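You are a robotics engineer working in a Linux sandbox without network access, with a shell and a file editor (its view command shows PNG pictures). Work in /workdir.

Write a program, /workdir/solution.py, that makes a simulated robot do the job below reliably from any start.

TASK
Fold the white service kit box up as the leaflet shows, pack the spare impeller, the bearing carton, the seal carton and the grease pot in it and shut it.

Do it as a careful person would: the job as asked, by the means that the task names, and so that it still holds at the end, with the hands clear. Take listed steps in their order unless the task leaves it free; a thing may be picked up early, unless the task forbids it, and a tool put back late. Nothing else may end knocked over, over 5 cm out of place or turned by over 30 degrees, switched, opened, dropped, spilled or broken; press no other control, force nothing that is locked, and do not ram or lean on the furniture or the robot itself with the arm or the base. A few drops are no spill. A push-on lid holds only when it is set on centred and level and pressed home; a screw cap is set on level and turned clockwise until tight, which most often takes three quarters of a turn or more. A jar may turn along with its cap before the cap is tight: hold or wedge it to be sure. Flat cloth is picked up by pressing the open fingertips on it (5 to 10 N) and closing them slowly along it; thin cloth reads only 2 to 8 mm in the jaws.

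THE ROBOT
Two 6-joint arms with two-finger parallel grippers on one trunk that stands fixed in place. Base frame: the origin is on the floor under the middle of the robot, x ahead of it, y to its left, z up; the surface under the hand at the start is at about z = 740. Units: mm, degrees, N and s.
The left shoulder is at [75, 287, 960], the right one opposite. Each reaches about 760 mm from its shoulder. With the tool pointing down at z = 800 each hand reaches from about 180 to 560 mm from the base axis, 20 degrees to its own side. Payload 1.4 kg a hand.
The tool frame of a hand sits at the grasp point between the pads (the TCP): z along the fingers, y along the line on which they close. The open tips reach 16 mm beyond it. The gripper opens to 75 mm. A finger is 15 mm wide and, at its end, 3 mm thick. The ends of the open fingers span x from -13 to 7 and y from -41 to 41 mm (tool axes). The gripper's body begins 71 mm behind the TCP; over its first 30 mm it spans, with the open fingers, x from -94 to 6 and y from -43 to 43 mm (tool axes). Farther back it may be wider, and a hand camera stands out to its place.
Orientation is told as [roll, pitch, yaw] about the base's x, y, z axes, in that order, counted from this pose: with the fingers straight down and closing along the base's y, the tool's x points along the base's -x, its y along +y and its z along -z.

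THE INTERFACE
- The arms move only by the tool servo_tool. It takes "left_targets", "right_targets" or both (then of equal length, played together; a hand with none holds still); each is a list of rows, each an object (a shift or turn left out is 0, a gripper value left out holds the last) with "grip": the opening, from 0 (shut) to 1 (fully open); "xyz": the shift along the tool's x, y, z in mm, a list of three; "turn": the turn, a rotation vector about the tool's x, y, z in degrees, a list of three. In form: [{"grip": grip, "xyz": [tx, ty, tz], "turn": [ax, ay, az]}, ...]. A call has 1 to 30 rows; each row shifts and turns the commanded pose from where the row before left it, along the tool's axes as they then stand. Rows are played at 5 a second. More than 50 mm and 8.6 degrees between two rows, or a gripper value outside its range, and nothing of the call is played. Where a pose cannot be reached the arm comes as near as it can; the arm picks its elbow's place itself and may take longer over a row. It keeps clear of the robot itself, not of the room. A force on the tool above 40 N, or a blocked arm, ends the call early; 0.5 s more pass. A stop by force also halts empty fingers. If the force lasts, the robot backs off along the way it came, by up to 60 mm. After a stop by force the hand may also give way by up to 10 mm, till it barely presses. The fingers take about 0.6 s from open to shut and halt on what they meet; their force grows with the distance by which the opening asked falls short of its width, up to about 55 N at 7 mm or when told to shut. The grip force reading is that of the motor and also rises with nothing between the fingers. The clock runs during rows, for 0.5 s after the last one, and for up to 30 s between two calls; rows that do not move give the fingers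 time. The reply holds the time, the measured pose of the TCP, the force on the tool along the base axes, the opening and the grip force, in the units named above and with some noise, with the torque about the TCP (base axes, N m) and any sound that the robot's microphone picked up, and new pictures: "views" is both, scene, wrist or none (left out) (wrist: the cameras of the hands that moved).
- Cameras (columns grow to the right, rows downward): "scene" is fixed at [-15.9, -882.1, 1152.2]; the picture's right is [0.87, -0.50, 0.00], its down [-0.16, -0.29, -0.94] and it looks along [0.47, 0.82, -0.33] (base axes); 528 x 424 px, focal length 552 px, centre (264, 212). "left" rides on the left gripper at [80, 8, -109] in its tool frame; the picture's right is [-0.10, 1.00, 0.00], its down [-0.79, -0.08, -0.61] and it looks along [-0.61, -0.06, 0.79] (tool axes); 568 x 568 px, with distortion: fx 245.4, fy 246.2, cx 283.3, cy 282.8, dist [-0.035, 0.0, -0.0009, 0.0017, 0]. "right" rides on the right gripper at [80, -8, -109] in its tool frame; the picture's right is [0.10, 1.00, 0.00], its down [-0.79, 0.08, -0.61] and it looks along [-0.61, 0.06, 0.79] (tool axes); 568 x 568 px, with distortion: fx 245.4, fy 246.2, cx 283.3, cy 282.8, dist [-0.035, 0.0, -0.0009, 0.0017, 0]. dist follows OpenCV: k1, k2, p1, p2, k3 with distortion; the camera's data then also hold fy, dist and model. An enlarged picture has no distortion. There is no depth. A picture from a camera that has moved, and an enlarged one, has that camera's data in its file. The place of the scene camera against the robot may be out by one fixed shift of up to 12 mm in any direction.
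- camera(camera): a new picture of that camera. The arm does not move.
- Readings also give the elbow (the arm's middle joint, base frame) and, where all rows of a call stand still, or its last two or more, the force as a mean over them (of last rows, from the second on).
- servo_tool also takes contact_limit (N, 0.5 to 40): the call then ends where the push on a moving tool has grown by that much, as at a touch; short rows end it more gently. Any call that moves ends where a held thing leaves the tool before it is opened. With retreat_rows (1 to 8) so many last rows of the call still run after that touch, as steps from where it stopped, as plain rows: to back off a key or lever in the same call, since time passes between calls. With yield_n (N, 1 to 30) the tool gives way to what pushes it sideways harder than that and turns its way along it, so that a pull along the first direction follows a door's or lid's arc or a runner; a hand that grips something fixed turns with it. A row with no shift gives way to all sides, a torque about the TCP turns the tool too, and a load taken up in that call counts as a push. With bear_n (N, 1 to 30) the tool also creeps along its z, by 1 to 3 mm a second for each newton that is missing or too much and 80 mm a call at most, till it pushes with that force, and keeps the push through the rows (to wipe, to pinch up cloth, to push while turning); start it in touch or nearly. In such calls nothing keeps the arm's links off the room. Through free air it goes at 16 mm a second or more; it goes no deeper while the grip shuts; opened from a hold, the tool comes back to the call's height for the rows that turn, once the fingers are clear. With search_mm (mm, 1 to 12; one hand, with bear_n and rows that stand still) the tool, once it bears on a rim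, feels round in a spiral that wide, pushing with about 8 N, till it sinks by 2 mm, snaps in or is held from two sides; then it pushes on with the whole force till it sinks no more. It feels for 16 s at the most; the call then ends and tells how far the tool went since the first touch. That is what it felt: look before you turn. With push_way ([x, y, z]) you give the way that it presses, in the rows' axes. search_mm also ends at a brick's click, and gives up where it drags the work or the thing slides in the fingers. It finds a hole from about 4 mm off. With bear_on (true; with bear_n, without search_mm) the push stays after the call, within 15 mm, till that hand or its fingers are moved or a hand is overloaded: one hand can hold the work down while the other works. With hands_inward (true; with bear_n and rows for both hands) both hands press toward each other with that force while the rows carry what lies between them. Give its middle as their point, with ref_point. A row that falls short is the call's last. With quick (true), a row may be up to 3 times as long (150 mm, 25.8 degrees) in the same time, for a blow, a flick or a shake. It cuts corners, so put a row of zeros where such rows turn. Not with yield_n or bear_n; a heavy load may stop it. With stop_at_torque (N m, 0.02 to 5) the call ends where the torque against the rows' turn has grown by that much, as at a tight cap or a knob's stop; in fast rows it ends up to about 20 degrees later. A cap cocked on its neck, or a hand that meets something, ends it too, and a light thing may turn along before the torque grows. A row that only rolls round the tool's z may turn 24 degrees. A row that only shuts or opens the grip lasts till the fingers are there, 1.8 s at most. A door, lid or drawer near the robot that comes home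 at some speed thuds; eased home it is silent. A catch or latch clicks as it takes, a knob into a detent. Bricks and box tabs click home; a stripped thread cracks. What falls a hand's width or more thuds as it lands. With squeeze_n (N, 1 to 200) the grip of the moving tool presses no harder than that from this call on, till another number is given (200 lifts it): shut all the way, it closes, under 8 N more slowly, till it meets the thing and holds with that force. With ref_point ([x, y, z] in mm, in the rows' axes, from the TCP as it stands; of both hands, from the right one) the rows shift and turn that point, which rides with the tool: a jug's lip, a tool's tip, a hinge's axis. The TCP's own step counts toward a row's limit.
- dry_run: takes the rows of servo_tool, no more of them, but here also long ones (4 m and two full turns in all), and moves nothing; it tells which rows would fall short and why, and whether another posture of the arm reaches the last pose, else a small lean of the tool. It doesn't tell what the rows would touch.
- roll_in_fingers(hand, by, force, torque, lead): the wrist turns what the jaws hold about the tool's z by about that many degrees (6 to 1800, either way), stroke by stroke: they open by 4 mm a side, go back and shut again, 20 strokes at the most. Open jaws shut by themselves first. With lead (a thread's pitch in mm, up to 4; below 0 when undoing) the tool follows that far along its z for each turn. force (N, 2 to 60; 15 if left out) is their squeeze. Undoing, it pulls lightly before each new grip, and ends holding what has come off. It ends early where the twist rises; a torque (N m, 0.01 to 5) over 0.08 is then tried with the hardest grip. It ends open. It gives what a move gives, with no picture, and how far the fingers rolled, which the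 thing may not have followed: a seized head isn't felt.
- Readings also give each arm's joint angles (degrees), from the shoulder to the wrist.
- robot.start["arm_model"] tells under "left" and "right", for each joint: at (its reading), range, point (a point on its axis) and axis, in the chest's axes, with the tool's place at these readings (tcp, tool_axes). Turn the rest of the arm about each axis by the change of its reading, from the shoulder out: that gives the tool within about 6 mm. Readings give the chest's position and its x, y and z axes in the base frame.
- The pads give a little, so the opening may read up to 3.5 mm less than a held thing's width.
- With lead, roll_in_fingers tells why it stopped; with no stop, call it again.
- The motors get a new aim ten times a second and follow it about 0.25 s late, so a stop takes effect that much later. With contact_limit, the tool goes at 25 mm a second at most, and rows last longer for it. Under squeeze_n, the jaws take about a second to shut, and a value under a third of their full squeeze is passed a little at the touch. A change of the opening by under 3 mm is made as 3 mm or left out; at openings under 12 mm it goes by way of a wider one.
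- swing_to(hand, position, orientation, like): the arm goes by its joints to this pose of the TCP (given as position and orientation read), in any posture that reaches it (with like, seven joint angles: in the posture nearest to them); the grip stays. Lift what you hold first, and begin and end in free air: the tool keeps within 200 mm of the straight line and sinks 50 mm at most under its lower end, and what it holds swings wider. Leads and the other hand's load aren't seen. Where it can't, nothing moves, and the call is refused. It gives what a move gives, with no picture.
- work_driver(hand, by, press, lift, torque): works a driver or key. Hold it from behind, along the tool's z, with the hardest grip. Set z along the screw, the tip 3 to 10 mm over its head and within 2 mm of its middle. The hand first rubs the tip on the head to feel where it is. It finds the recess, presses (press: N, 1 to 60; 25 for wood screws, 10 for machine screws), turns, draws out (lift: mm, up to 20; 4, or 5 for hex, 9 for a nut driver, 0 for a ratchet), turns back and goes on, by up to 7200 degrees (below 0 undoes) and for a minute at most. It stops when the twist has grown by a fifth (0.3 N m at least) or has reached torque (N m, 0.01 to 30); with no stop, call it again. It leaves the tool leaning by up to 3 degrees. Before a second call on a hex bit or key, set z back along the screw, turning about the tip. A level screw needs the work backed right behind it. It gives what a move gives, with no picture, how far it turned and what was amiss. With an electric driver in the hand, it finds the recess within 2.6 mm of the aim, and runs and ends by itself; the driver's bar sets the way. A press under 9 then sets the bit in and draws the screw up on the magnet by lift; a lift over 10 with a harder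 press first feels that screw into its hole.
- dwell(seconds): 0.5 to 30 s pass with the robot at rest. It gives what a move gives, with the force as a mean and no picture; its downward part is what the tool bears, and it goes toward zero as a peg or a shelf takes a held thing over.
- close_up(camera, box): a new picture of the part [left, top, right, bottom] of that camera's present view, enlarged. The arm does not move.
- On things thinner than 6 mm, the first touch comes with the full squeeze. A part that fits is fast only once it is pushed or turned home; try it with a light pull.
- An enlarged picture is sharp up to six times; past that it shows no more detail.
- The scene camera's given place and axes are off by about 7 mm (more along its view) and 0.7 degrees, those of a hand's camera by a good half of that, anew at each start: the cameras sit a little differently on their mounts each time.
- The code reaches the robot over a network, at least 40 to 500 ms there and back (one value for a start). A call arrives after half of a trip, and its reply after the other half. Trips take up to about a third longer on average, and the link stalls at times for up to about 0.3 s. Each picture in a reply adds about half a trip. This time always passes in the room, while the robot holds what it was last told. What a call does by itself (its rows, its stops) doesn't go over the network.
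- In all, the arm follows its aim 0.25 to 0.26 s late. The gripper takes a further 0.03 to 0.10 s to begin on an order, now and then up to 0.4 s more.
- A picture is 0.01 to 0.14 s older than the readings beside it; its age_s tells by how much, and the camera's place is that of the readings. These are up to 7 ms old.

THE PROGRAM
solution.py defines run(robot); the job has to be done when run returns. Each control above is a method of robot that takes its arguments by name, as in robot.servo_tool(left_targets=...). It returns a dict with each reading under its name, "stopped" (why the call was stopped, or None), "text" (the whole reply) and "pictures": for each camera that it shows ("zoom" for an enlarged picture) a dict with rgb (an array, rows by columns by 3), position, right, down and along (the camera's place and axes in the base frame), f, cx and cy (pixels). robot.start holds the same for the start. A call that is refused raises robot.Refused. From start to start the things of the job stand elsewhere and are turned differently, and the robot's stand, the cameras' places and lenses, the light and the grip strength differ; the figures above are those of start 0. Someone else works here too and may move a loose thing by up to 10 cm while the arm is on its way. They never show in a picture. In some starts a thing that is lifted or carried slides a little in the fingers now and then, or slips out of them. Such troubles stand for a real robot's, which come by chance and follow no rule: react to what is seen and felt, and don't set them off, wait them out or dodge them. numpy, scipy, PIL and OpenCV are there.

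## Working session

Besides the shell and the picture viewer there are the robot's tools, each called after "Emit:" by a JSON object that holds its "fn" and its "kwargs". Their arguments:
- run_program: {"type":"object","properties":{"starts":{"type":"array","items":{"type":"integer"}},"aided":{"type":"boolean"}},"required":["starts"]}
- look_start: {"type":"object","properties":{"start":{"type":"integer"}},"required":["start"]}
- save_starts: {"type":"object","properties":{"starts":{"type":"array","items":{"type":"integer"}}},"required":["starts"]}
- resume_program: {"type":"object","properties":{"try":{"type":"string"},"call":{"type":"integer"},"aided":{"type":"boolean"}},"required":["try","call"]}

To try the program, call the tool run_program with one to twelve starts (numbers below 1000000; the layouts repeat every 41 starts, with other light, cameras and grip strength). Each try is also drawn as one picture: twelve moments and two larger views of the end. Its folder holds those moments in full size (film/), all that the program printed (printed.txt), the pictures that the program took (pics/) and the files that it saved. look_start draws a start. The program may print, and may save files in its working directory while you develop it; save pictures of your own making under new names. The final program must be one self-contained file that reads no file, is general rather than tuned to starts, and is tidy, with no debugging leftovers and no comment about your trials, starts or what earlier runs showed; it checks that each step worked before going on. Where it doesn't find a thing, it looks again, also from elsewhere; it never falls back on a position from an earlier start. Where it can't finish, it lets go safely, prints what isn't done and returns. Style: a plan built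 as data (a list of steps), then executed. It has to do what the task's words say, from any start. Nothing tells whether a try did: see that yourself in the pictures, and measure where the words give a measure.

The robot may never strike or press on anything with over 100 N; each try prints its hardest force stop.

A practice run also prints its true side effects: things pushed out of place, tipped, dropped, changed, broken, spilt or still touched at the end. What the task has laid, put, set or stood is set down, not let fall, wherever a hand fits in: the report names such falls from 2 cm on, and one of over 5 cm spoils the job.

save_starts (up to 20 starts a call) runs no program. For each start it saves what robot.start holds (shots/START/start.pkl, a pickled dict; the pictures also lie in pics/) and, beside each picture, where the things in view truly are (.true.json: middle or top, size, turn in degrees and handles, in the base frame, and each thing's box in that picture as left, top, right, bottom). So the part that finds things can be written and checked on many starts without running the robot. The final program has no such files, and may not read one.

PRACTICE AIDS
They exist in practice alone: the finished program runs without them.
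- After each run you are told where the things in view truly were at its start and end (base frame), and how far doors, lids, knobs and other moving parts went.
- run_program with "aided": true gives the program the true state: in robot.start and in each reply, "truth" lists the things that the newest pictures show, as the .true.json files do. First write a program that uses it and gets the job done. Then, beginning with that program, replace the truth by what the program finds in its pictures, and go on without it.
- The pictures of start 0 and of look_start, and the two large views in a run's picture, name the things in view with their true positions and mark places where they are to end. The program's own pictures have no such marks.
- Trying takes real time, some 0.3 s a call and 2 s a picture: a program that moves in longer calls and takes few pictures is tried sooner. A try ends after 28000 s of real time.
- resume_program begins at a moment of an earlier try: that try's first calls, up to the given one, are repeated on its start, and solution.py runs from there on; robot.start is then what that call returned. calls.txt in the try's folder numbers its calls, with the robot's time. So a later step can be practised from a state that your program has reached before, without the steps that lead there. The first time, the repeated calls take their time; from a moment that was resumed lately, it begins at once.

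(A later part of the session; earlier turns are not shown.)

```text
truly, parts that move: white service kit box right back ear turns from 90 (shut) to 0 (open) degrees: 0 at the start, -22.2 to 155.8 on the way, 89.5 at the end; white service kit box right lid wing turns from 90 (shut) to 0 (open) degrees: 0 at the start, 0 to 152.4 on the way, 88.5 at the end; white service kit box right side turns from 90 (shut) to 0 (open) degrees: 0 at the start, 0 to 144.2 on the way, 90.3 at the end; white service kit box back wall turns from 90 (shut) to 0 (open) degrees: -0 at the start, -1.5 to 90.5 on the way, 87.6 at the end; white service kit box lid turns from 90 (shut) to 0 (open) degrees: 0 at the start, -0.6 to 94.7 on the way, 94.7 at the end; white service kit box right front ear turns from 90 (shut) to 0 (open) degrees: -0 at the start, -22.2 to 154.6 on the way, 89.6 at the end; white service kit box lid flap turns from 90 (shut) to 0 (open) degrees: 0 at the start, -20.6 to 98.9 on the way, 84.8 at the end; white service kit box front wall turns from 90 (shut) to 0 (open) degrees: -0 at the start, -0.1 to 91.6 on the way, 89.5 at the end

start 15: the program ran to its end; ended at 1946 s after 799 calls; force stops 0; side effects: none; picture: runs/087_start15/film.png
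truly, at the start (base frame, mm): white service kit box middle [496.0, 25.0, 741.0], turned 146.0 degrees; spare impeller middle [652.0, 462.0, 749.0], turned -2.0 degrees; white service kit box inside top [495.0, 24.0, 743.0], turned 146.0 degrees; bearing carton middle [376.0, 387.0, 748.0], turned -82.0 degrees; seal carton middle [672.0, -128.0, 749.0], turned 15.0 degrees; grease pot middle [551.0, -245.0, 749.0], turned -65.0 degrees; white service kit box lid flap middle [317.0, -242.0, 741.0], turned to 0.0 degrees (shut 90.0, open 0.0); white service kit box left lid wing middle [465.0, -222.0, 741.0], turned to 0.0 degrees (shut 90.0, open 0.0); white service kit box lid middle [374.0, -157.0, 741.0], turned to 0.0 degrees (shut 90.0, open 0.0); white service kit box right lid wing middle [279.0, -98.0, 741.0], turned to 0.0 degrees (shut 90.0, open 0.0); white service kit box left back ear middle [535.0, -135.0, 741.0], turned to 0.0 degrees (shut 90.0, open 0.0); white service kit box right front ear middle [457.0, 187.0, 741.0], turned to -0.0 degrees (shut 90.0, open 0.0)
truly, at the end (base frame, mm): white service kit box middle [395.0, 33.0, 741.0], turned -168.0 degrees; white service kit box wall top middle [378.0, 115.0, 793.0], turned to 82.0 degrees (shut 90.0, open 0.0); white service kit box front wall middle [378.0, 118.0, 767.0], turned to 89.5 degrees (shut 90.0, open 0.0); white service kit box inner wall middle [379.0, 111.0, 768.0], turned to 97.1 degrees (shut 90.0, open 0.0); white service kit box lid flap middle [380.0, 107.0, 765.0], turned to 85.1 degrees (shut 90.0, open 0.0); white service kit box right back ear middle [346.0, -62.0, 767.0], turned to 89.7 degrees (shut 90.0, open 0.0); white service kit box lid middle [397.0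, 26.0, 789.0], turned to 94.7 degrees (shut 90.0, open 0.0); white service kit box back wall middle [413.0, -52.0, 767.0], turned to 87.7 degrees (shut 90.0, open 0.0); white service kit box right side middle [301.0, 14.0, 767.0], turned to 89.7 degrees (shut 90.0, open 0.0); white service kit box right lid wing middle [306.0, 10.0, 769.0], turned to 89.2 degrees (shut 90.0, open 0.0); white service kit box left side middle [490.0, 53.0, 767.0], turned to 89.7 degrees (shut 90.0, open 0.0); white service kit box left lid wing middle [486.0, 48.0, 769.0], turned to 89.6 degrees (shut 90.0, open 0.0)
truly, parts that move: white service kit box lid flap turns from 90 (shut) to 0 (open) degrees: 0 at the start, -20.4 to 101.7 on the way, 85.1 at the end; white service kit box left lid wing turns from 90 (shut) to 0 (open) degrees: 0 at the start, 0 to 153.8 on the way, 89.6 at the end; white service kit box lid turns from 90 (shut) to 0 (open) degrees: 0 at the start, -0.6 to 94.7 on the way, 94.7 at the end; white service kit box right lid wing turns from 90 (shut) to 0 (open) degrees: 0 at the start, 0 to 152.9 on the way, 89.2 at the end; white service kit box left back ear turns from 90 (shut) to 0 (open) degrees: 0 at the start, -8.8 to 154 on the way, 89.5 at the end; white service kit box right front ear turns from 90 (shut) to 0 (open) degrees: -0 at the start, -27.9 to 154.4 on the way, 89.9 at the end; white service kit box right side turns from 90 (shut) to 0 (open) degrees: 0 at the start, 0 to 146.8 on the way, 89.7 at the end; white service kit box inner wall turns from 90 (shut) to 0 (open) degrees: -0 at the start, -0 to 111.2 on the way, 97.1 at the end

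start 16: the program ran to its end; ended at 1518 s after 734 calls; force stops 0; side effects: none; picture: runs/087_start16/film.png
truly, at the start (base frame, mm): white service kit box middle [463.0, 70.0, 741.0], turned -169.0 degrees; spare impeller middle [576.0, 346.0, 749.0], turned 127.0 degrees; white service kit box inside top [463.0, 69.0, 743.0], turned -169.0 degrees; bearing carton middle [442.0, 455.0, 748.0], turned 38.0 degrees; seal carton middle [660.0, -323.0, 749.0], turned 91.0 degrees; grease pot middle [690.0, -157.0, 749.0], turned 4.0 degrees; white service kit box right front ear middle [322.0, 158.0, 741.0], turned to -0.0 degrees (shut 90.0, open 0.0); white service kit box inner wall middle [431.0, 237.0, 741.0], turned to -0.0 degrees (shut 90.0, open 0.0); white service kit box wall top middle [437.0, 209.0, 741.0], turned to -0.0 degrees (shut 90.0, open 0.0); white service kit box front wall middle [442.0, 181.0, 741.0], turned to -0.0 degrees (shut 90.0, open 0.0); white service kit box right side middle [343.0, 48.0, 741.0], turned to 0.0 degrees (shut 90.0, open 0.0); white service kit box left front ear middle [562.0, 204.0, 741.0], turned to -0.0 degrees (shut 90.0, open 0.0); white service kit box lid flap middle [523.0, -246.0, 741.0], turned to 0.0 degrees (shut 90.0, open 0.0); white service kit box left side middle [583.0, 93.0, 741.0], turned to 0.0 degrees (shut 90.0, open 0.0); white service kit box right back ear middle [364.0, -62.0, 741.0], turned to 0.0 degrees (shut 90.0, open 0.0); white service kit box right lid wing middle [394.0, -169.0, 741.0], turned to 0.0 degrees (shut 90.0, open 0.0)
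truly, at the end (base frame, mm): white service kit box middle [386.0, 39.0, 741.0], turned -174.0 degrees; spare impeller middle [424.0, 79.0, 752.0], turned -44.0 degrees; white service kit box inside top [386.0, 38.0, 743.0], turned -174.0 degrees; bearing carton middle [333.0, 71.0, 751.0], turned -83.0 degrees; white service kit box wall top middle [377.0, 122.0, 793.0], turned to 81.0 degrees (shut 90.0, open 0.0); white service kit box front wall middle [377.0, 126.0, 767.0], turned to 89.5 degrees (shut 90.0, open 0.0); white service kit box inner wall middle [377.0, 119.0, 768.0], turned to 98.1 degrees (shut 90.0, open 0.0); white service kit box lid flap middle [378.0, 114.0, 766.0], turned to 85.6 degrees (shut 90.0, open 0.0); white service kit box right back ear middle [328.0, -51.0, 767.0], turned to 89.6 degrees (shut 90.0, open 0.0); white service kit box lid middle [387.0, 32.0, 790.0], turned to 94.1 degrees (shut 90.0, open 0.0); white service kit box right side middle [290.0, 29.0, 767.0], turned to 89.6 degrees (shut 90.0, open 0.0); white service kit box right lid wing middle [295.0, 25.0, 770.0], turned to 88.7 degrees (shut 90.0, open 0.0); white service kit box back wall middle [396.0, -48.0, 767.0], turned to 87.6 degrees (shut 90.0, open 0.0); white service kit box left lid wing middle [478.0, 45.0, 770.0], turned to 89.4 degrees (shut 90.0, open 0.0); white service kit box left side middle [482.0, 50.0, 767.0], turned to 89.8 degrees (shut 90.0, open 0.0); white service kit box left back ear middle [463.0, -36.0, 767.0], turned to 89.5 degrees (shut 90.0, open 0.0)
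truly, parts that move: white service kit box right front ear turns from 90 (shut) to 0 (open) degrees: -0 at the start, -16 to 154.8 on the way, 89.9 at the end; white service kit box inner wall turns from 90 (shut) to 0 (open) degrees: -0 at the start, -1.1 to 111.5 on the way, 98.1 at the end; white service kit box wall top turns from 90 (shut) to 0 (open) degrees: -0 at the start, -1.5 to 97.7 on the way, 81 at the end; white service kit box front wall turns from 90 (shut) to 0 (open) degrees: -0 at the start, -0.1 to 91.1 on the way, 89.5 at the end; white service kit box right side turns from 90 (shut) to 0 (open) degrees: 0 at the start, 0 to 141.9 on the way, 89.6 at the end; white service kit box left front ear turns from 90 (shut) to 0 (open) degrees: -0 at the start, -34.1 to 144.4 on the way, 89.6 at the end; white service kit box lid flap turns from 90 (shut) to 0 (open) degrees: 0 at the start, -15.6 to 98 on the way, 85.6 at the end; white service kit box left side turns from 90 (shut) to 0 (open) degrees: 0 at the start, -0.1 to 148.4 on the way, 89.8 at the end

start 18: the program ran to its end; ended at 1498 s after 691 calls; force stops 0; side effects: none; picture: runs/087_start18/film.png
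truly, at the start (base frame, mm): white service kit box middle [482.0, 8.0, 741.0], turned -179.0 degrees; spare impeller middle [295.0, 215.0, 749.0], turned 144.0 degrees; white service kit box inside top [482.0, 6.0, 743.0], turned -179.0 degrees; bearing carton middle [502.0, 305.0, 748.0], turned -162.0 degrees; seal carton middle [605.0, -459.0, 749.0], turned -13.0 degrees; grease pot middle [475.0, -528.0, 749.0], turned -150.0 degrees; white service kit box right lid wing middle [375.0, -217.0, 741.0], turned to 0.0 degrees (shut 90.0, open 0.0); white service kit box right back ear middle [363.0, -107.0, 741.0], turned to 0.0 degrees (shut 90.0, open 0.0); white service kit box right side middle [360.0, 5.0, 741.0], turned to 0.0 degrees (shut 90.0, open 0.0); white service kit box lid middle [487.0, -212.0, 741.0], turned to 0.0 degrees (shut 90.0, open 0.0); white service kit box back wall middle [485.0, -105.0, 741.0], turned to -0.0 degrees (shut 90.0, open 0.0); white service kit box lid flap middle [489.0, -314.0, 741.0], turned to 0.0 degrees (shut 90.0, open 0.0); white service kit box inner wall middle [478.0, 177.0, 741.0], turned to -0.0 degrees (shut 90.0, open 0.0); white service kit box right front ear middle [357.0, 117.0, 741.0], turned to -0.0 degrees (shut 90.0, open 0.0); white service kit box wall top middle [479.0, 149.0, 741.0], turned to -0.0 degrees (shut 90.0, open 0.0); white service kit box left lid wing middle [599.0, -212.0, 741.0], turned to 0.0 degrees (shut 90.0, open 0.0)
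truly, at the end (base frame, mm): white service kit box middle [390.0, 43.0, 741.0], turned -166.0 degrees; white service kit box wall top middle [370.0, 124.0, 793.0], turned to 81.6 degrees (shut 90.0, open 0.0); white service kit box front wall middle [369.0, 128.0, 767.0], turned to 89.5 degrees (shut 90.0, open 0.0); white service kit box inner wall middle [371.0, 121.0, 768.0], turned to 97.5 degrees (shut 90.0, open 0.0); white service kit box lid flap middle [372.0, 116.0, 766.0], turned to 85.6 degrees (shut 90.0, open 0.0); white service kit box right back ear middle [344.0, -54.0, 767.0], turned to 89.6 degrees (shut 90.0, open 0.0); white service kit box lid middle [392.0, 36.0, 790.0], turned to 94.2 degrees (shut 90.0, open 0.0); white service kit box back wall middle [411.0, -42.0, 767.0], turned to 87.6 degrees (shut 90.0, open 0.0); white service kit box right side middle [296.0, 20.0, 767.0], turned to 89.6 degrees (shut 90.0, open 0.0); white service kit box right lid wing middle [301.0, 17.0, 770.0], turned to 89.0 degrees (shut 90.0, open 0.0); white service kit box left side middle [484.0, 66.0, 767.0], turned to 89.7 degrees (shut 90.0, open 0.0)
truly, parts that move: white service kit box right lid wing turns from 90 (shut) to 0 (open) degrees: 0 at the start, 0 to 152.3 on the way, 89 at the end; white service kit box right back ear turns from 90 (shut) to 0 (open) degrees: 0 at the start, -14 to 154.8 on the way, 89.6 at the end; white service kit box right side turns from 90 (shut) to 0 (open) degrees: 0 at the start, 0 to 141.4 on the way, 89.6 at the end; white service kit box lid turns from 90 (shut) to 0 (open) degrees: 0 at the start, -0.6 to 94.2 on the way, 94.2 at the end; white service kit box back wall turns from 90 (shut) to 0 (open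) degrees: -0 at the start, -0.4 to 90.5 on the way, 87.6 at the end; white service kit box lid flap turns from 90 (shut) to 0 (open) degrees: 0 at the start, -21.5 to 101.2 on the way, 85.6 at the end; white service kit box inner wall turns from 90 (shut) to 0 (open) degrees: -0 at the start, -0 to 113.9 on the way, 97.5 at the end; white service kit box right front ear turns from 90 (shut) to 0 (open) degrees: -0 at the start, -14.1 to 154.7 on the way, 89.9 at the end

start 21: the program ran to its end; ended at 1388 s after 679 calls; force stops 0; side effects: none; picture: runs/087_start21/film.png
truly, at the start (base frame, mm): white service kit box middle [455.0, 115.0, 741.0], turned 178.0 degrees; spare impeller middle [594.0, 342.0, 749.0], turned 128.0 degrees; white service kit box inside top [455.0, 114.0, 743.0], turned 178.0 degrees; bearing carton middle [411.0, 358.0, 748.0], turned -7.0 degrees; seal carton middle [414.0, -418.0, 749.0], turned 1.0 degrees; grease pot middle [430.0, -341.0, 749.0], turned -14.0 degrees; white service kit box right lid wing middle [337.0, -104.0, 741.0], turned to 0.0 degrees (shut 90.0, open 0.0); white service kit box right front ear middle [336.0, 231.0, 741.0], turned to -0.0 degrees (shut 90.0, open 0.0); white service kit box right side middle [333.0, 119.0, 741.0], turned to 0.0 degrees (shut 90.0, open 0.0); white service kit box right back ear middle [330.0, 7.0, 741.0], turned to 0.0 degrees (shut 90.0, open 0.0); white service kit box front wall middle [458.0, 228.0, 741.0], turned to -0.0 degrees (shut 90.0, open 0.0); white service kit box lid middle [449.0, -104.0, 741.0], turned to 0.0 degrees (shut 90.0, open 0.0); white service kit box wall top middle [459.0, 256.0, 741.0], turned to -0.0 degrees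 (shut 90.0, open 0.0); white service kit box inner wall middle [459.0, 285.0, 741.0], turned to -0.0 degrees (shut 90.0, open 0.0); white service kit box back wall middle [452.0, 3.0, 741.0], turned to -0.0 degrees (shut 90.0, open 0.0); white service kit box lid flap middle [446.0, -206.0, 741.0], turned to 0.0 degrees (shut 90.0, open 0.0)
truly, at the end (base frame, mm): white service kit box middle [379.0, 44.0, 741.0], turned -167.0 degrees; spare impeller middle [409.0, 81.0, 752.0], turned 53.0 degrees; white service kit box inside top [380.0, 42.0, 743.0], turned -167.0 degrees; bearing carton middle [323.0, 67.0, 751.0], turned -166.0 degrees; white service kit box wall top middle [360.0, 125.0, 793.0], turned to 82.7 degrees (shut 90.0, open 0.0); white service kit box front wall middle [359.0, 129.0, 767.0], turned to 89.5 degrees (shut 90.0, open 0.0); white service kit box inner wall middle [361.0, 122.0, 768.0], turned to 96.5 degrees (shut 90.0, open 0.0); white service kit box lid flap middle [362.0, 117.0, 765.0], turned to 85.1 degrees (shut 90.0, open 0.0); white service kit box right back ear middle [332.0, -53.0, 767.0], turned to 89.7 degrees (shut 90.0, open 0.0); white service kit box lid middle [381.0, 37.0, 789.0], turned to 94.7 degrees (shut 90.0, open 0.0); white service kit box right side middle [285.0, 22.0, 767.0], turned to 89.7 degrees (shut 90.0, open 0.0); white service kit box back wall middle [400.0, -41.0, 767.0], turned to 87.7 degrees (shut 90.0, open 0.0); white service kit box right lid wing middle [291.0, 18.0, 769.0], turned to 88.9 degrees (shut 90.0, open 0.0); white service kit box left side middle [473.0, 66.0, 767.0], turned to 89.7 degrees (shut 90.0, open 0.0); white service kit box left lid wing middle [470.0, 61.0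, 769.0], turned to 89.3 degrees (shut 90.0, open 0.0); white service kit box left back ear middle [465.0, -21.0, 767.0], turned to 89.5 degrees (shut 90.0, open 0.0)
truly, parts that move: white service kit box right lid wing turns from 90 (shut) to 0 (open) degrees: 0 at the start, 0 to 152.5 on the way, 88.9 at the end; white service kit box right front ear turns from 90 (shut) to 0 (open) degrees: -0 at the start, -19.9 to 154.1 on the way, 89.8 at the end; white service kit box right side turns from 90 (shut) to 0 (open) degrees: 0 at the start, 0 to 143.4 on the way, 89.7 at the end; white service kit box right back ear turns from 90 (shut) to 0 (open) degrees: 0 at the start, -19.8 to 154.9 on the way, 89.7 at the end; white service kit box front wall turns from 90 (shut) to 0 (open) degrees: -0 at the start, -0.1 to 90.8 on the way, 89.5 at the end; white service kit box lid turns from 90 (shut) to 0 (open) degrees: 0 at the start, -0.6 to 94.7 on the way, 94.7 at the end; white service kit box wall top turns from 90 (shut) to 0 (open) degrees: -0 at the start, -0.3 to 97.3 on the way, 82.7 at the end; white service kit box inner wall turns from 90 (shut) to 0 (open) degrees: -0 at the start, -0 to 111.8 on the way, 96.5 at the end

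start 22: the program ran to its end; ended at 1568 s after 747 calls; force stops 0; side effects: none; picture: runs/087_start22/film.png
truly, at the start (base frame, mm): white service kit box middle [435.0, 94.0, 741.0], turned 147.0 degrees; spare impeller middle [540.0, 331.0, 749.0], turned -57.0 degrees; white service kit box inside top [434.0, 93.0, 743.0], turned 147.0 degrees; bearing carton middle [343.0, 387.0, 748.0], turned -159.0 degrees; seal carton middle [440.0, -268.0, 749.0], turned -94.0 degrees; grease pot middle [606.0, -367.0, 749.0], turned 10.0 degrees; white service kit box lid middle [315.0, -89.0, 741.0], turned to 0.0 degrees (shut 90.0, open 0.0); white service kit box back wall middle [374.0, 1.0, 741.0], turned to -0.0 degrees (shut 90.0, open 0.0); white service kit box left lid wing middle [407.0, -153.0, 741.0], turned to 0.0 degrees (shut 90.0, open 0.0); white service kit box lid flap middle [259.0, -175.0, 741.0], turned to 0.0 degrees (shut 90.0, open 0.0); white service kit box right lid wing middle [220.0, -30.0, 741.0], turned to 0.0 degrees (shut 90.0, open 0.0); white service kit box right side middle [333.0, 161.0, 741.0], turned to 0.0 degrees (shut 90.0, open 0.0); white service kit box right front ear middle [395.0, 255.0, 741.0], turned to -0.0 degrees (shut 90.0, open 0.0); white service kit box left back ear middle [476.0, -66.0, 741.0], turned to 0.0 degrees (shut 90.0, open 0.0); white service kit box right back ear middle [272.0, 68.0, 741.0], turned to 0.0 degrees (shut 90.0, open 0.0); white service kit box front wall middle [497.0, 188.0, 741.0], turned to -0.0 degrees (shut 90.0, open 0.0)
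truly, at the end (base frame, mm): white service kit box middle [401.0, 25.0, 741.0], turned -173.0 degrees; white service kit box wall top middle [391.0, 108.0, 793.0], turned to 83.7 degrees (shut 90.0, open 0.0); white service kit box front wall middle [391.0, 111.0, 767.0], turned to 89.5 degrees (shut 90.0, open 0.0); white service kit box inner wall middle [392.0, 104.0, 768.0], turned to 95.5 degrees (shut 90.0, open 0.0); white service kit box lid flap middle [392.0, 100.0, 765.0], turned to 85.1 degrees (shut 90.0, open 0.0); white service kit box right back ear middle [344.0, -66.0, 767.0], turned to 89.5 degrees (shut 90.0, open 0.0); white service kit box back wall middle [412.0, -62.0, 767.0], turned to 87.7 degrees (shut 90.0, open 0.0); white service kit box right side middle [305.0, 13.0, 767.0], turned to 89.7 degrees (shut 90.0, open 0.0); white service kit box lid middle [402.0, 18.0, 789.0], turned to 94.7 degrees (shut 90.0, open 0.0); white service kit box right lid wing middle [310.0, 9.0, 769.0], turned to 88.9 degrees (shut 90.0, open 0.0); white service kit box left side middle [497.0, 37.0, 767.0], turned to 91.4 degrees (shut 90.0, open 0.0); white service kit box left lid wing middle [494.0, 32.0, 769.0], turned to 88.9 degrees (shut 90.0, open 0.0)
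truly, parts that move: white service kit box lid turns from 90 (shut) to 0 (open) degrees: 0 at the start, -0.8 to 94.7 on the way, 94.7 at the end; white service kit box back wall turns from 90 (shut) to 0 (open) degrees: -0 at the start, -0.5 to 90.5 on the way, 87.7 at the end; white service kit box left lid wing turns from 90 (shut) to 0 (open) degrees: 0 at the start, -0.7 to 153.1 on the way, 88.9 at the end; white service kit box lid flap turns from 90 (shut) to 0 (open) degrees: 0 at the start, -19.6 to 99 on the way, 85.1 at the end; white service kit box right lid wing turns from 90 (shut) to 0 (open) degrees: 0 at the start, 0 to 153.3 on the way, 88.9 at the end; white service kit box right side turns from 90 (shut) to 0 (open) degrees: 0 at the start, 0 to 141.1 on the way, 89.7 at the end; white service kit box right front ear turns from 90 (shut) to 0 (open) degrees: -0 at the start, -13.5 to 155 on the way, 89.6 at the end; white service kit box left back ear turns from 90 (shut) to 0 (open) degrees: 0 at the start, -17.5 to 147.6 on the way, 89.5 at the end

start 23: the program ran to its end; ended at 1622 s after 661 calls; force stops 0; side effects: none; picture: runs/087_start23/film.png
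truly, at the start (base frame, mm): white service kit box middle [520.0, 30.0, 741.0], turned 4.0 degrees; spare impeller middle [552.0, 481.0, 749.0], turned -40.0 degrees; white service kit box inside top [520.0, 32.0, 743.0], turned 4.0 degrees; bearing carton middle [453.0, 406.0, 748.0], turned 2.0 degrees; seal carton middle [585.0, -280.0, 749.0], turned 177.0 degrees; grease pot middle [369.0, -182.0, 749.0], turned -167.0 degrees; white service kit box lid flap middle [497.0, 351.0, 741.0], turned to 0.0 degrees (shut 90.0, open 0.0); white service kit box left lid wing middle [393.0, 244.0, 741.0], turned to 0.0 degrees (shut 90.0, open 0.0); white service kit box left front ear middle [407.0, -91.0, 741.0], turned to -0.0 degrees (shut 90.0, open 0.0)
truly, at the end (base frame, mm): white service kit box middle [379.0, -39.0, 741.0], turned -4.0 degrees; white service kit box wall top middle [373.0, -122.0, 793.0], turned to 80.6 degrees (shut 90.0, open 0.0); white service kit box front wall middle [373.0, -126.0, 767.0], turned to 89.5 degrees (shut 90.0, open 0.0); white service kit box inner wall middle [374.0, -119.0, 769.0], turned to 98.6 degrees (shut 90.0, open 0.0); white service kit box left side middle [282.0, -33.0, 767.0], turned to 89.9 degrees (shut 90.0, open 0.0); white service kit box lid middle [379.0, -32.0, 789.0], turned to 94.7 degrees (shut 90.0, open 0.0); white service kit box left lid wing middle [286.0, -29.0, 769.0], turned to 88.0 degrees (shut 90.0, open 0.0); white service kit box back wall middle [384.0, 48.0, 767.0], turned to 87.6 degrees (shut 90.0, open 0.0); white service kit box right side middle [475.0, -45.0, 767.0], turned to 89.8 degrees (shut 90.0, open 0.0); white service kit box right lid wing middle [471.0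, -40.0, 769.0], turned to 88.0 degrees (shut 90.0, open 0.0)
truly, parts that move: white service kit box lid flap turns from 90 (shut) to 0 (open) degrees: 0 at the start, -21.5 to 99.3 on the way, 85 at the end; white service kit box left lid wing turns from 90 (shut) to 0 (open) degrees: 0 at the start, 0 to 151.4 on the way, 88 at the end; white service kit box left front ear turns from 90 (shut) to 0 (open) degrees: -0 at the start, -14.2 to 154.7 on the way, 89.6 at the end; white service kit box lid turns from 90 (shut) to 0 (open) degrees: 0 at the start, -0.6 to 94.7 on the way, 94.7 at the end; white service kit box left back ear turns from 90 (shut) to 0 (open) degrees: 0 at the start, -14.2 to 154.7 on the way, 89.5 at the end; white service kit box back wall turns from 90 (shut) to 0 (open) degrees: -0 at the start, -1.3 to 90.5 on the way, 87.6 at the end; white service kit box right lid wing turns from 90 (shut) to 0 (open) degrees: 0 at the start, -0.7 to 151.5 on the way, 88 at the end; white service kit box left side turns from 90 (shut) to 0 (open) degrees: 0 at the start, 0 to 141.4 on the way, 89.9 at the end

start 24: the program ran to its end; ended at 1615 s after 779 calls; force stops 0; side effects: none; picture: runs/087_start24/film.png
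truly, at the start (base frame, mm): white service kit box middle [445.0, 14.0, 741.0], turned -165.0 degrees; spare impeller middle [597.0, 208.0, 749.0], turned 19.0 degrees; white service kit box inside top [446.0, 12.0, 743.0], turned -165.0 degrees; bearing carton middle [431.0, 265.0, 748.0], turned 164.0 degrees; seal carton middle [671.0, -366.0, 749.0], turned -98.0 degrees; grease pot middle [669.0, -517.0, 749.0], turned -104.0 degrees; white service kit box right front ear middle [298.0, 90.0, 741.0], turned to -0.0 degrees (shut 90.0, open 0.0); white service kit box right side middle [328.0, -19.0, 741.0], turned to 0.0 degrees (shut 90.0, open 0.0); white service kit box front wall middle [415.0, 122.0, 741.0], turned to -0.0 degrees (shut 90.0, open 0.0); white service kit box wall top middle [408.0, 150.0, 741.0], turned to -0.0 degrees (shut 90.0, open 0.0); white service kit box inner wall middle [400.0, 177.0, 741.0], turned to -0.0 degrees (shut 90.0, open 0.0); white service kit box right back ear middle [358.0, -126.0, 741.0], turned to 0.0 degrees (shut 90.0, open 0.0); white service kit box left front ear middle [533.0, 155.0, 741.0], turned to -0.0 degrees (shut 90.0, open 0.0); white service kit box back wall middle [475.0, -94.0, 741.0], turned to -0.0 degrees (shut 90.0, open 0.0); white service kit box left side middle [563.0, 46.0, 741.0], turned to 0.0 degrees (shut 90.0, open 0.0); white service kit box left back ear middle [593.0, -61.0, 741.0], turned to 0.0 degrees (shut 90.0, open 0.0)
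truly, at the end (base frame, mm): white service kit box middle [381.0, 39.0, 741.0], turned -167.0 degrees; spare impeller middle [409.0, 87.0, 752.0], turned -91.0 degrees; white service kit box inside top [382.0, 37.0, 743.0], turned -167.0 degrees; bearing carton middle [324.0, 60.0, 751.0], turned -75.0 degrees; seal carton middle [434.0, 21.0, 752.0], turned 14.0 degrees; grease pot middle [347.0, 1.0, 752.0], turned 28.0 degrees; white service kit box wall top middle [363.0, 121.0, 793.0], turned to 83.5 degrees (shut 90.0, open 0.0); white service kit box front wall middle [363.0, 124.0, 767.0], turned to 89.5 degrees (shut 90.0, open 0.0); white service kit box inner wall middle [364.0, 117.0, 768.0], turned to 95.7 degrees (shut 90.0, open 0.0); white service kit box lid flap middle [365.0, 112.0, 765.0], turned to 85.0 degrees (shut 90.0, open 0.0); white service kit box right back ear middle [333.0, -57.0, 767.0], turned to 89.7 degrees (shut 90.0, open 0.0); white service kit box lid middle [383.0, 32.0, 789.0], turned to 94.7 degrees (shut 90.0, open 0.0); white service kit box back wall middle [400.0, -46.0, 767.0], turned to 87.7 degrees (shut 90.0, open 0.0); white service kit box right side middle [287.0, 18.0, 767.0], turned to 89.7 degrees (shut 90.0, open 0.0); white service kit box right lid wing middle [292.0, 15.0, 769.0], turned to 88.5 degrees (shut 90.0, open 0.0); white service kit box left side middle [476.0, 60.0, 767.0], turned to 89.7 degrees (shut 90.0, open 0.0)
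truly, parts that move: white service kit box right front ear turns from 90 (shut) to 0 (open) degrees: -0 at the start, -18.2 to 154.1 on the way, 89.6 at the end; white service kit box right side turns from 90 (shut) to 0 (open) degrees: 0 at the start, 0 to 142.8 on the way, 89.7 at the end; white service kit box front wall turns from 90 (shut) to 0 (open) degrees: -0 at the start, -0.1 to 90.9 on the way, 89.5 at the end; white service kit box wall top turns from 90 (shut) to 0 (open) degrees: -0 at the start, -0.7 to 96.9 on the way, 83.5 at the end; white service kit box inner wall turns from 90 (shut) to 0 (open) degrees: -0 at the start, -0.4 to 112.3 on the way, 95.7 at the end; white service kit box right back ear turns from 90 (shut) to 0 (open) degrees: 0 at the start, -18.1 to 155 on the way, 89.7 at the end; white service kit box left front ear turns from 90 (shut) to 0 (open) degrees: -0 at the start, -27.9 to 153.3 on the way, 89.6 at the end; white service kit box back wall turns from 90 (shut) to 0 (open) degrees: -0 at the start, -1.6 to 90.5 on the way, 87.7 at the end

start 25: the program ran to its end; ended at 1533 s after 742 calls; force stops 1, the hardest at 40 N; side effects: none; picture: runs/087_start25/film.png
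truly, at the start (base frame, mm): white service kit box middle [447.0, -72.0, 741.0], turned 179.0 degrees; spare impeller middle [555.0, 248.0, 749.0], turned 90.0 degrees; white service kit box inside top [447.0, -73.0, 743.0], turned 179.0 degrees; bearing carton middle [430.0, 305.0, 748.0], turned -69.0 degrees; seal carton middle [478.0, -496.0, 749.0], turned 46.0 degrees; grease pot middle [676.0, -432.0, 749.0], turned -48.0 degrees; white service kit box right lid wing middle [331.0, -292.0, 741.0], turned to 0.0 degrees (shut 90.0, open 0.0); white service kit box right back ear middle [322.0, -181.0, 741.0], turned to 0.0 degrees (shut 90.0, open 0.0); white service kit box lid middle [442.0, -291.0, 741.0], turned to 0.0 degrees (shut 90.0, open 0.0); white service kit box back wall middle [444.0, -184.0, 741.0], turned to -0.0 degrees (shut 90.0, open 0.0); white service kit box right front ear middle [327.0, 43.0, 741.0], turned to -0.0 degrees (shut 90.0, open 0.0); white service kit box lid flap middle [440.0, -393.0, 741.0], turned to 0.0 degrees (shut 90.0, open 0.0); white service kit box right side middle [324.0, -69.0, 741.0], turned to 0.0 degrees (shut 90.0, open 0.0); white service kit box left lid wing middle [554.0, -296.0, 741.0], turned to 0.0 degrees (shut 90.0, open 0.0); white service kit box wall top middle [449.0, 69.0, 741.0], turned to -0.0 degrees (shut 90.0, open 0.0); white service kit box front wall middle [449.0, 41.0, 741.0], turned to -0.0 degrees (shut 90.0, open 0.0)
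truly, at the end (base frame, mm): white service kit box middle [385.0, 46.0, 741.0], turned -174.0 degrees; spare impeller middle [429.0, 86.0, 752.0], turned 39.0 degrees; white service kit box inside top [385.0, 44.0, 743.0], turned -174.0 degrees; bearing carton middle [333.0, 78.0, 751.0], turned -173.0 degrees; white service kit box wall top middle [376.0, 129.0, 793.0], turned to 83.3 degrees (shut 90.0, open 0.0); white service kit box front wall middle [376.0, 132.0, 767.0], turned to 89.5 degrees (shut 90.0, open 0.0); white service kit box inner wall middle [377.0, 125.0, 768.0], turned to 96.0 degrees (shut 90.0, open 0.0); white service kit box lid flap middle [377.0, 121.0, 765.0], turned to 84.9 degrees (shut 90.0, open 0.0); white service kit box right back ear middle [326.0, -44.0, 767.0], turned to 89.6 degrees (shut 90.0, open 0.0); white service kit box right side middle [289.0, 36.0, 767.0], turned to 89.7 degrees (shut 90.0, open 0.0); white service kit box lid middle [386.0, 39.0, 789.0], turned to 94.7 degrees (shut 90.0, open 0.0); white service kit box right lid wing middle [293.0, 32.0, 769.0], turned to 88.0 degrees (shut 90.0, open 0.0); white service kit box back wall middle [394.0, -41.0, 767.0], turned to 87.7 degrees (shut 90.0, open 0.0); white service kit box left side middle [481.0, 56.0, 767.0], turned to 90.0 degrees (shut 90.0, open 0.0); white service kit box left lid wing middle [477.0, 51.0, 769.0], turned to 89.4 degrees (shut 90.0, open 0.0); white service kit box left back ear middle [462.0, -30.0, 767.0], turned to 89.5 degrees (shut 90.0, open 0.0)
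truly, parts that move: white service kit box right lid wing turns from 90 (shut) to 0 (open) degrees: 0 at the start, 0 to 149.3 on the way, 88 at the end; white service kit box right back ear turns from 90 (shut) to 0 (open) degrees: 0 at the start, -19.8 to 154.6 on the way, 89.6 at the end; white service kit box lid turns from 90 (shut) to 0 (open) degrees: 0 at the start, -0.8 to 94.7 on the way, 94.7 at the end; white service kit box back wall turns from 90 (shut) to 0 (open) degrees: -0 at the start, -0.3 to 90.5 on the way, 87.7 at the end; white service kit box right front ear turns from 90 (shut) to 0 (open) degrees: -0 at the start, -19.8 to 153.8 on the way, 89.9 at the end; white service kit box lid flap turns from 90 (shut) to 0 (open) degrees: 0 at the start, -26.2 to 98.7 on the way, 84.9 at the end; white service kit box right side turns from 90 (shut) to 0 (open) degrees: 0 at the start, 0 to 143.4 on the way, 89.7 at the end; white service kit box left lid wing turns from 90 (shut) to 0 (open) degrees: 0 at the start, -0.3 to 153.6 on the way, 89.4 at the end

start 26: the program ran to its end; ended at 1910 s after 828 calls; force stops 0; side effects: none; picture: runs/087_start26/film.png
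truly, at the start (base frame, mm): white service kit box middle [460.0, 41.0, 741.0], turned 174.0 degrees; spare impeller middle [427.0, 385.0, 749.0], turned -167.0 degrees; white service kit box inside top [460.0, 40.0, 743.0], turned 174.0 degrees; bearing carton middle [259.0, 420.0, 748.0], turned -179.0 degrees; seal carton middle [663.0, -337.0, 749.0], turned 12.0 degrees; grease pot middle [389.0, -386.0, 749.0], turned -75.0 degrees; white service kit box right front ear middle [350.0, 166.0, 741.0], turned to -0.0 degrees (shut 90.0, open 0.0); white service kit box right side middle [338.0, 54.0, 741.0], turned to 0.0 degrees (shut 90.0, open 0.0); white service kit box lid flap middle [427.0, -279.0, 741.0], turned to 0.0 degrees (shut 90.0, open 0.0); white service kit box front wall middle [472.0, 153.0, 741.0], turned to -0.0 degrees (shut 90.0, open 0.0); white service kit box wall top middle [475.0, 182.0, 741.0], turned to -0.0 degrees (shut 90.0, open 0.0); white service kit box inner wall middle [478.0, 210.0, 741.0], turned to -0.0 degrees (shut 90.0, open 0.0); white service kit box right back ear middle [327.0, -57.0, 741.0], turned to 0.0 degrees (shut 90.0, open 0.0); white service kit box right lid wing middle [326.0, -168.0, 741.0], turned to 0.0 degrees (shut 90.0, open 0.0); white service kit box lid middle [437.0, -177.0, 741.0], turned to 0.0 degrees (shut 90.0, open 0.0); white service kit box back wall middle [448.0, -70.0, 741.0], turned to -0.0 degrees (shut 90.0, open 0.0)
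truly, at the end (base frame, mm): white service kit box middle [386.0, 30.0, 741.0], turned -170.0 degrees; spare impeller middle [417.0, 73.0, 752.0], turned -6.0 degrees; white service kit box inside top [386.0, 28.0, 743.0], turned -170.0 degrees; bearing carton middle [331.0, 55.0, 751.0], turned 10.0 degrees; seal carton middle [432.0, 4.0, 752.0], turned 100.0 degrees; grease pot middle [340.0, -9.0, 752.0], turned 86.0 degrees; white service kit box wall top middle [371.0, 112.0, 793.0], turned to 81.3 degrees (shut 90.0, open 0.0); white service kit box front wall middle [370.0, 115.0, 767.0], turned to 89.5 degrees (shut 90.0, open 0.0); white service kit box inner wall middle [372.0, 108.0, 768.0], turned to 98.1 degrees (shut 90.0, open 0.0); white service kit box lid flap middle [372.0, 104.0, 765.0], turned to 84.8 degrees (shut 90.0, open 0.0); white service kit box right back ear middle [334.0, -65.0, 767.0], turned to 89.7 degrees (shut 90.0, open 0.0); white service kit box lid middle [387.0, 23.0, 789.0], turned to 94.7 degrees (shut 90.0, open 0.0); white service kit box back wall middle [402.0, -57.0, 767.0], turned to 87.7 degrees (shut 90.0, open 0.0); white service kit box right side middle [291.0, 12.0, 767.0], turned to 89.7 degrees (shut 90.0, open 0.0); white service kit box right lid wing middle [296.0, 8.0, 769.0], turned to 89.2 degrees (shut 90.0, open 0.0); white service kit box left side middle [481.0, 47.0, 767.0], turned to 89.7 degrees (shut 90.0, open 0.0)
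truly, parts that move: white service kit box right front ear turns from 90 (shut) to 0 (open) degrees: -0 at the start, -16.4 to 154.9 on the way, 89.7 at the end; white service kit box right side turns from 90 (shut) to 0 (open) degrees: 0 at the start, 0 to 142.1 on the way, 89.7 at the end; white service kit box lid flap turns from 90 (shut) to 0 (open) degrees: 0 at the start, -17.7 to 99.5 on the way, 84.8 at the end; white service kit box front wall turns from 90 (shut) to 0 (open) degrees: -0 at the start, -0 to 91.8 on the way, 89.5 at the end; white service kit box wall top turns from 90 (shut) to 0 (open) degrees: -0 at the start, -0.1 to 97.2 on the way, 81.3 at the end; white service kit box inner wall turns from 90 (shut) to 0 (open) degrees: -0 at the start, -0 to 112.2 on the way, 98.1 at the end; white service kit box right back ear turns from 90 (shut) to 0 (open) degrees: 0 at the start, -16.4 to 154.8 on the way, 89.7 at the end; white service kit box right lid wing turns from 90 (shut) to 0 (open) degrees: 0 at the start, 0 to 153.8 on the way, 89.2 at the end
```

```bash
cd /workdir; cp -r src dev/src_ctx13a; python3 dev/tr 087 | head -120; wc src/*.py
```

```text
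== 087_start10
 #44 lift right side: 72:seal carton is not in fingers 81[RS=0] 143[RS=10]
 #143 fold right side up: 172[RS=10] 201[RS=22] 242[RS=86]
== 087_start14
 #44 lift right side: 56:stopped in row 6 (left hand): held 65[RS=0] 93:stopped in row 6 (right hand): hel 104[RS=0] 166[RS=9]
 #427 roll front wall into its slots: ODD435 stopped in row 5 (left hand): the force  435:stopped in row 5 (left hand): forc 446[FW=12 IW=0 LS=81 RS=86] ODD454 stopped in row 5 (left hand): the force  454:stopped in row 5 (left hand): forc 465[FW=12 IW=-0 LS=80 RS=86] 502[FW=90 IW=95/99 LS=89 RS=89]
 #532 fold back wall up: 559[BW=48/90 IW=95/99 LID=38/35 WT=84/89] 559:box can't be made out 571[BW=48 IW=95/99 LID=38 WT=84/89]
== 087_start15
 #206 fold left front ear in: 236[LFE=80 LS=80] 254[LFE=84 LS=79] 284[LFE=84 LS=75] 302[LFE=87 LS=80]
 #485 fold back wall up: 512[BW=45/90 IW=96/88 LID=29/35] 512:box can't be made out 524[BW=45 IW=96/88 LID=29]
== 087_start16
== 087_start18
== 087_start21
 #562 pack bearing carton: 569:stopped in row 5 (left hand): held 578[WT=83/90] 602[WT=83/91]
== 087_start22
 #613 shut lid: 661[BW=88/100 FL=87/90 IW=96/91 LID=93/80] 661:there is no place for box at which 673[BW=88/101 FL=87/61 IW=96/91 LID=93/79] 673:there is no place for box at which 685[BW=88/99 FL=87/59 IW=96/91 LID=93/82] 685:there is no place for box at which 697[BW=88/98 FL=87/59 IW=96/91 LID=93/83] 709[BW=88 FL=85/61 IW=96/91 LID=95] 747[BW=88 FL=85/71 IW=96/91 LID=95]
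== 087_start23
== 087_start24
 #659 shut lid: 680:stopped in row 3 (left hand): held 690[BW=49 FL=48 LID=38 WT=84/91] 690:there is no place for box at which 692[BW=49 FL=48 LID=38 LW=89] 692:there is no place for box at which 694[BW=49 FL=48 LID=38 RW=89] 706[BW=48 LID=38 WT=84/91] 729[BW=48 FL=58/60 LID=32 WT=84/91] 741[BW=47 LID=32 WT=84/91] 779[BW=88 FL=85/70 IW=96/100 LID=95]
== 087_start25
 #43 lift right side: 53:impeller is not in fingers 59[RS=0] 139[RS=8]
 #362 roll front wall into its slots: ODD370 stopped in row 5 (left hand): the force  370:stopped in row 5 (left hand): forc 381[FW=14 IW=-0 LS=85 RS=85] 415[FW=89 IW=93 LS=90 RS=90]
== 087_start26
 #614 shut lid: 622:stopped in row 3 (left hand): held 633[BW=34 FL=56 LID=30 WT=81/88] 633:there is no place for box at which 635[BW=34 FL=56 LID=30 LW=90] 635:there is no place for box at which 637[BW=34 FL=56 LID=30 RW=90] 649[BW=34 LID=30 WT=81/88] 671[BW=31 FL=57 IW=98/102 LID=27] 683[BW=31 … =27 IW=98/103 LID=27 WT=81/87] 779:stopped in row 3 (left hand): held 790[BW=27 FL=57 IW=98/103 LID=28] 828[BW=88 FL=85/70 IW=98/103 LID=95]
== 087_start6
   417   2572  18206 src/p1_geometry.py
   503   3552  27163 src/p2_sight.py
   461   2756  24113 src/p3_motion.py
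   529   3866  29673 src/p4_folding.py
   303   1698  13878 src/p5_packing.py
   232   1442  11504 src/p6_plan.py
  2445  15886 124537 total
```

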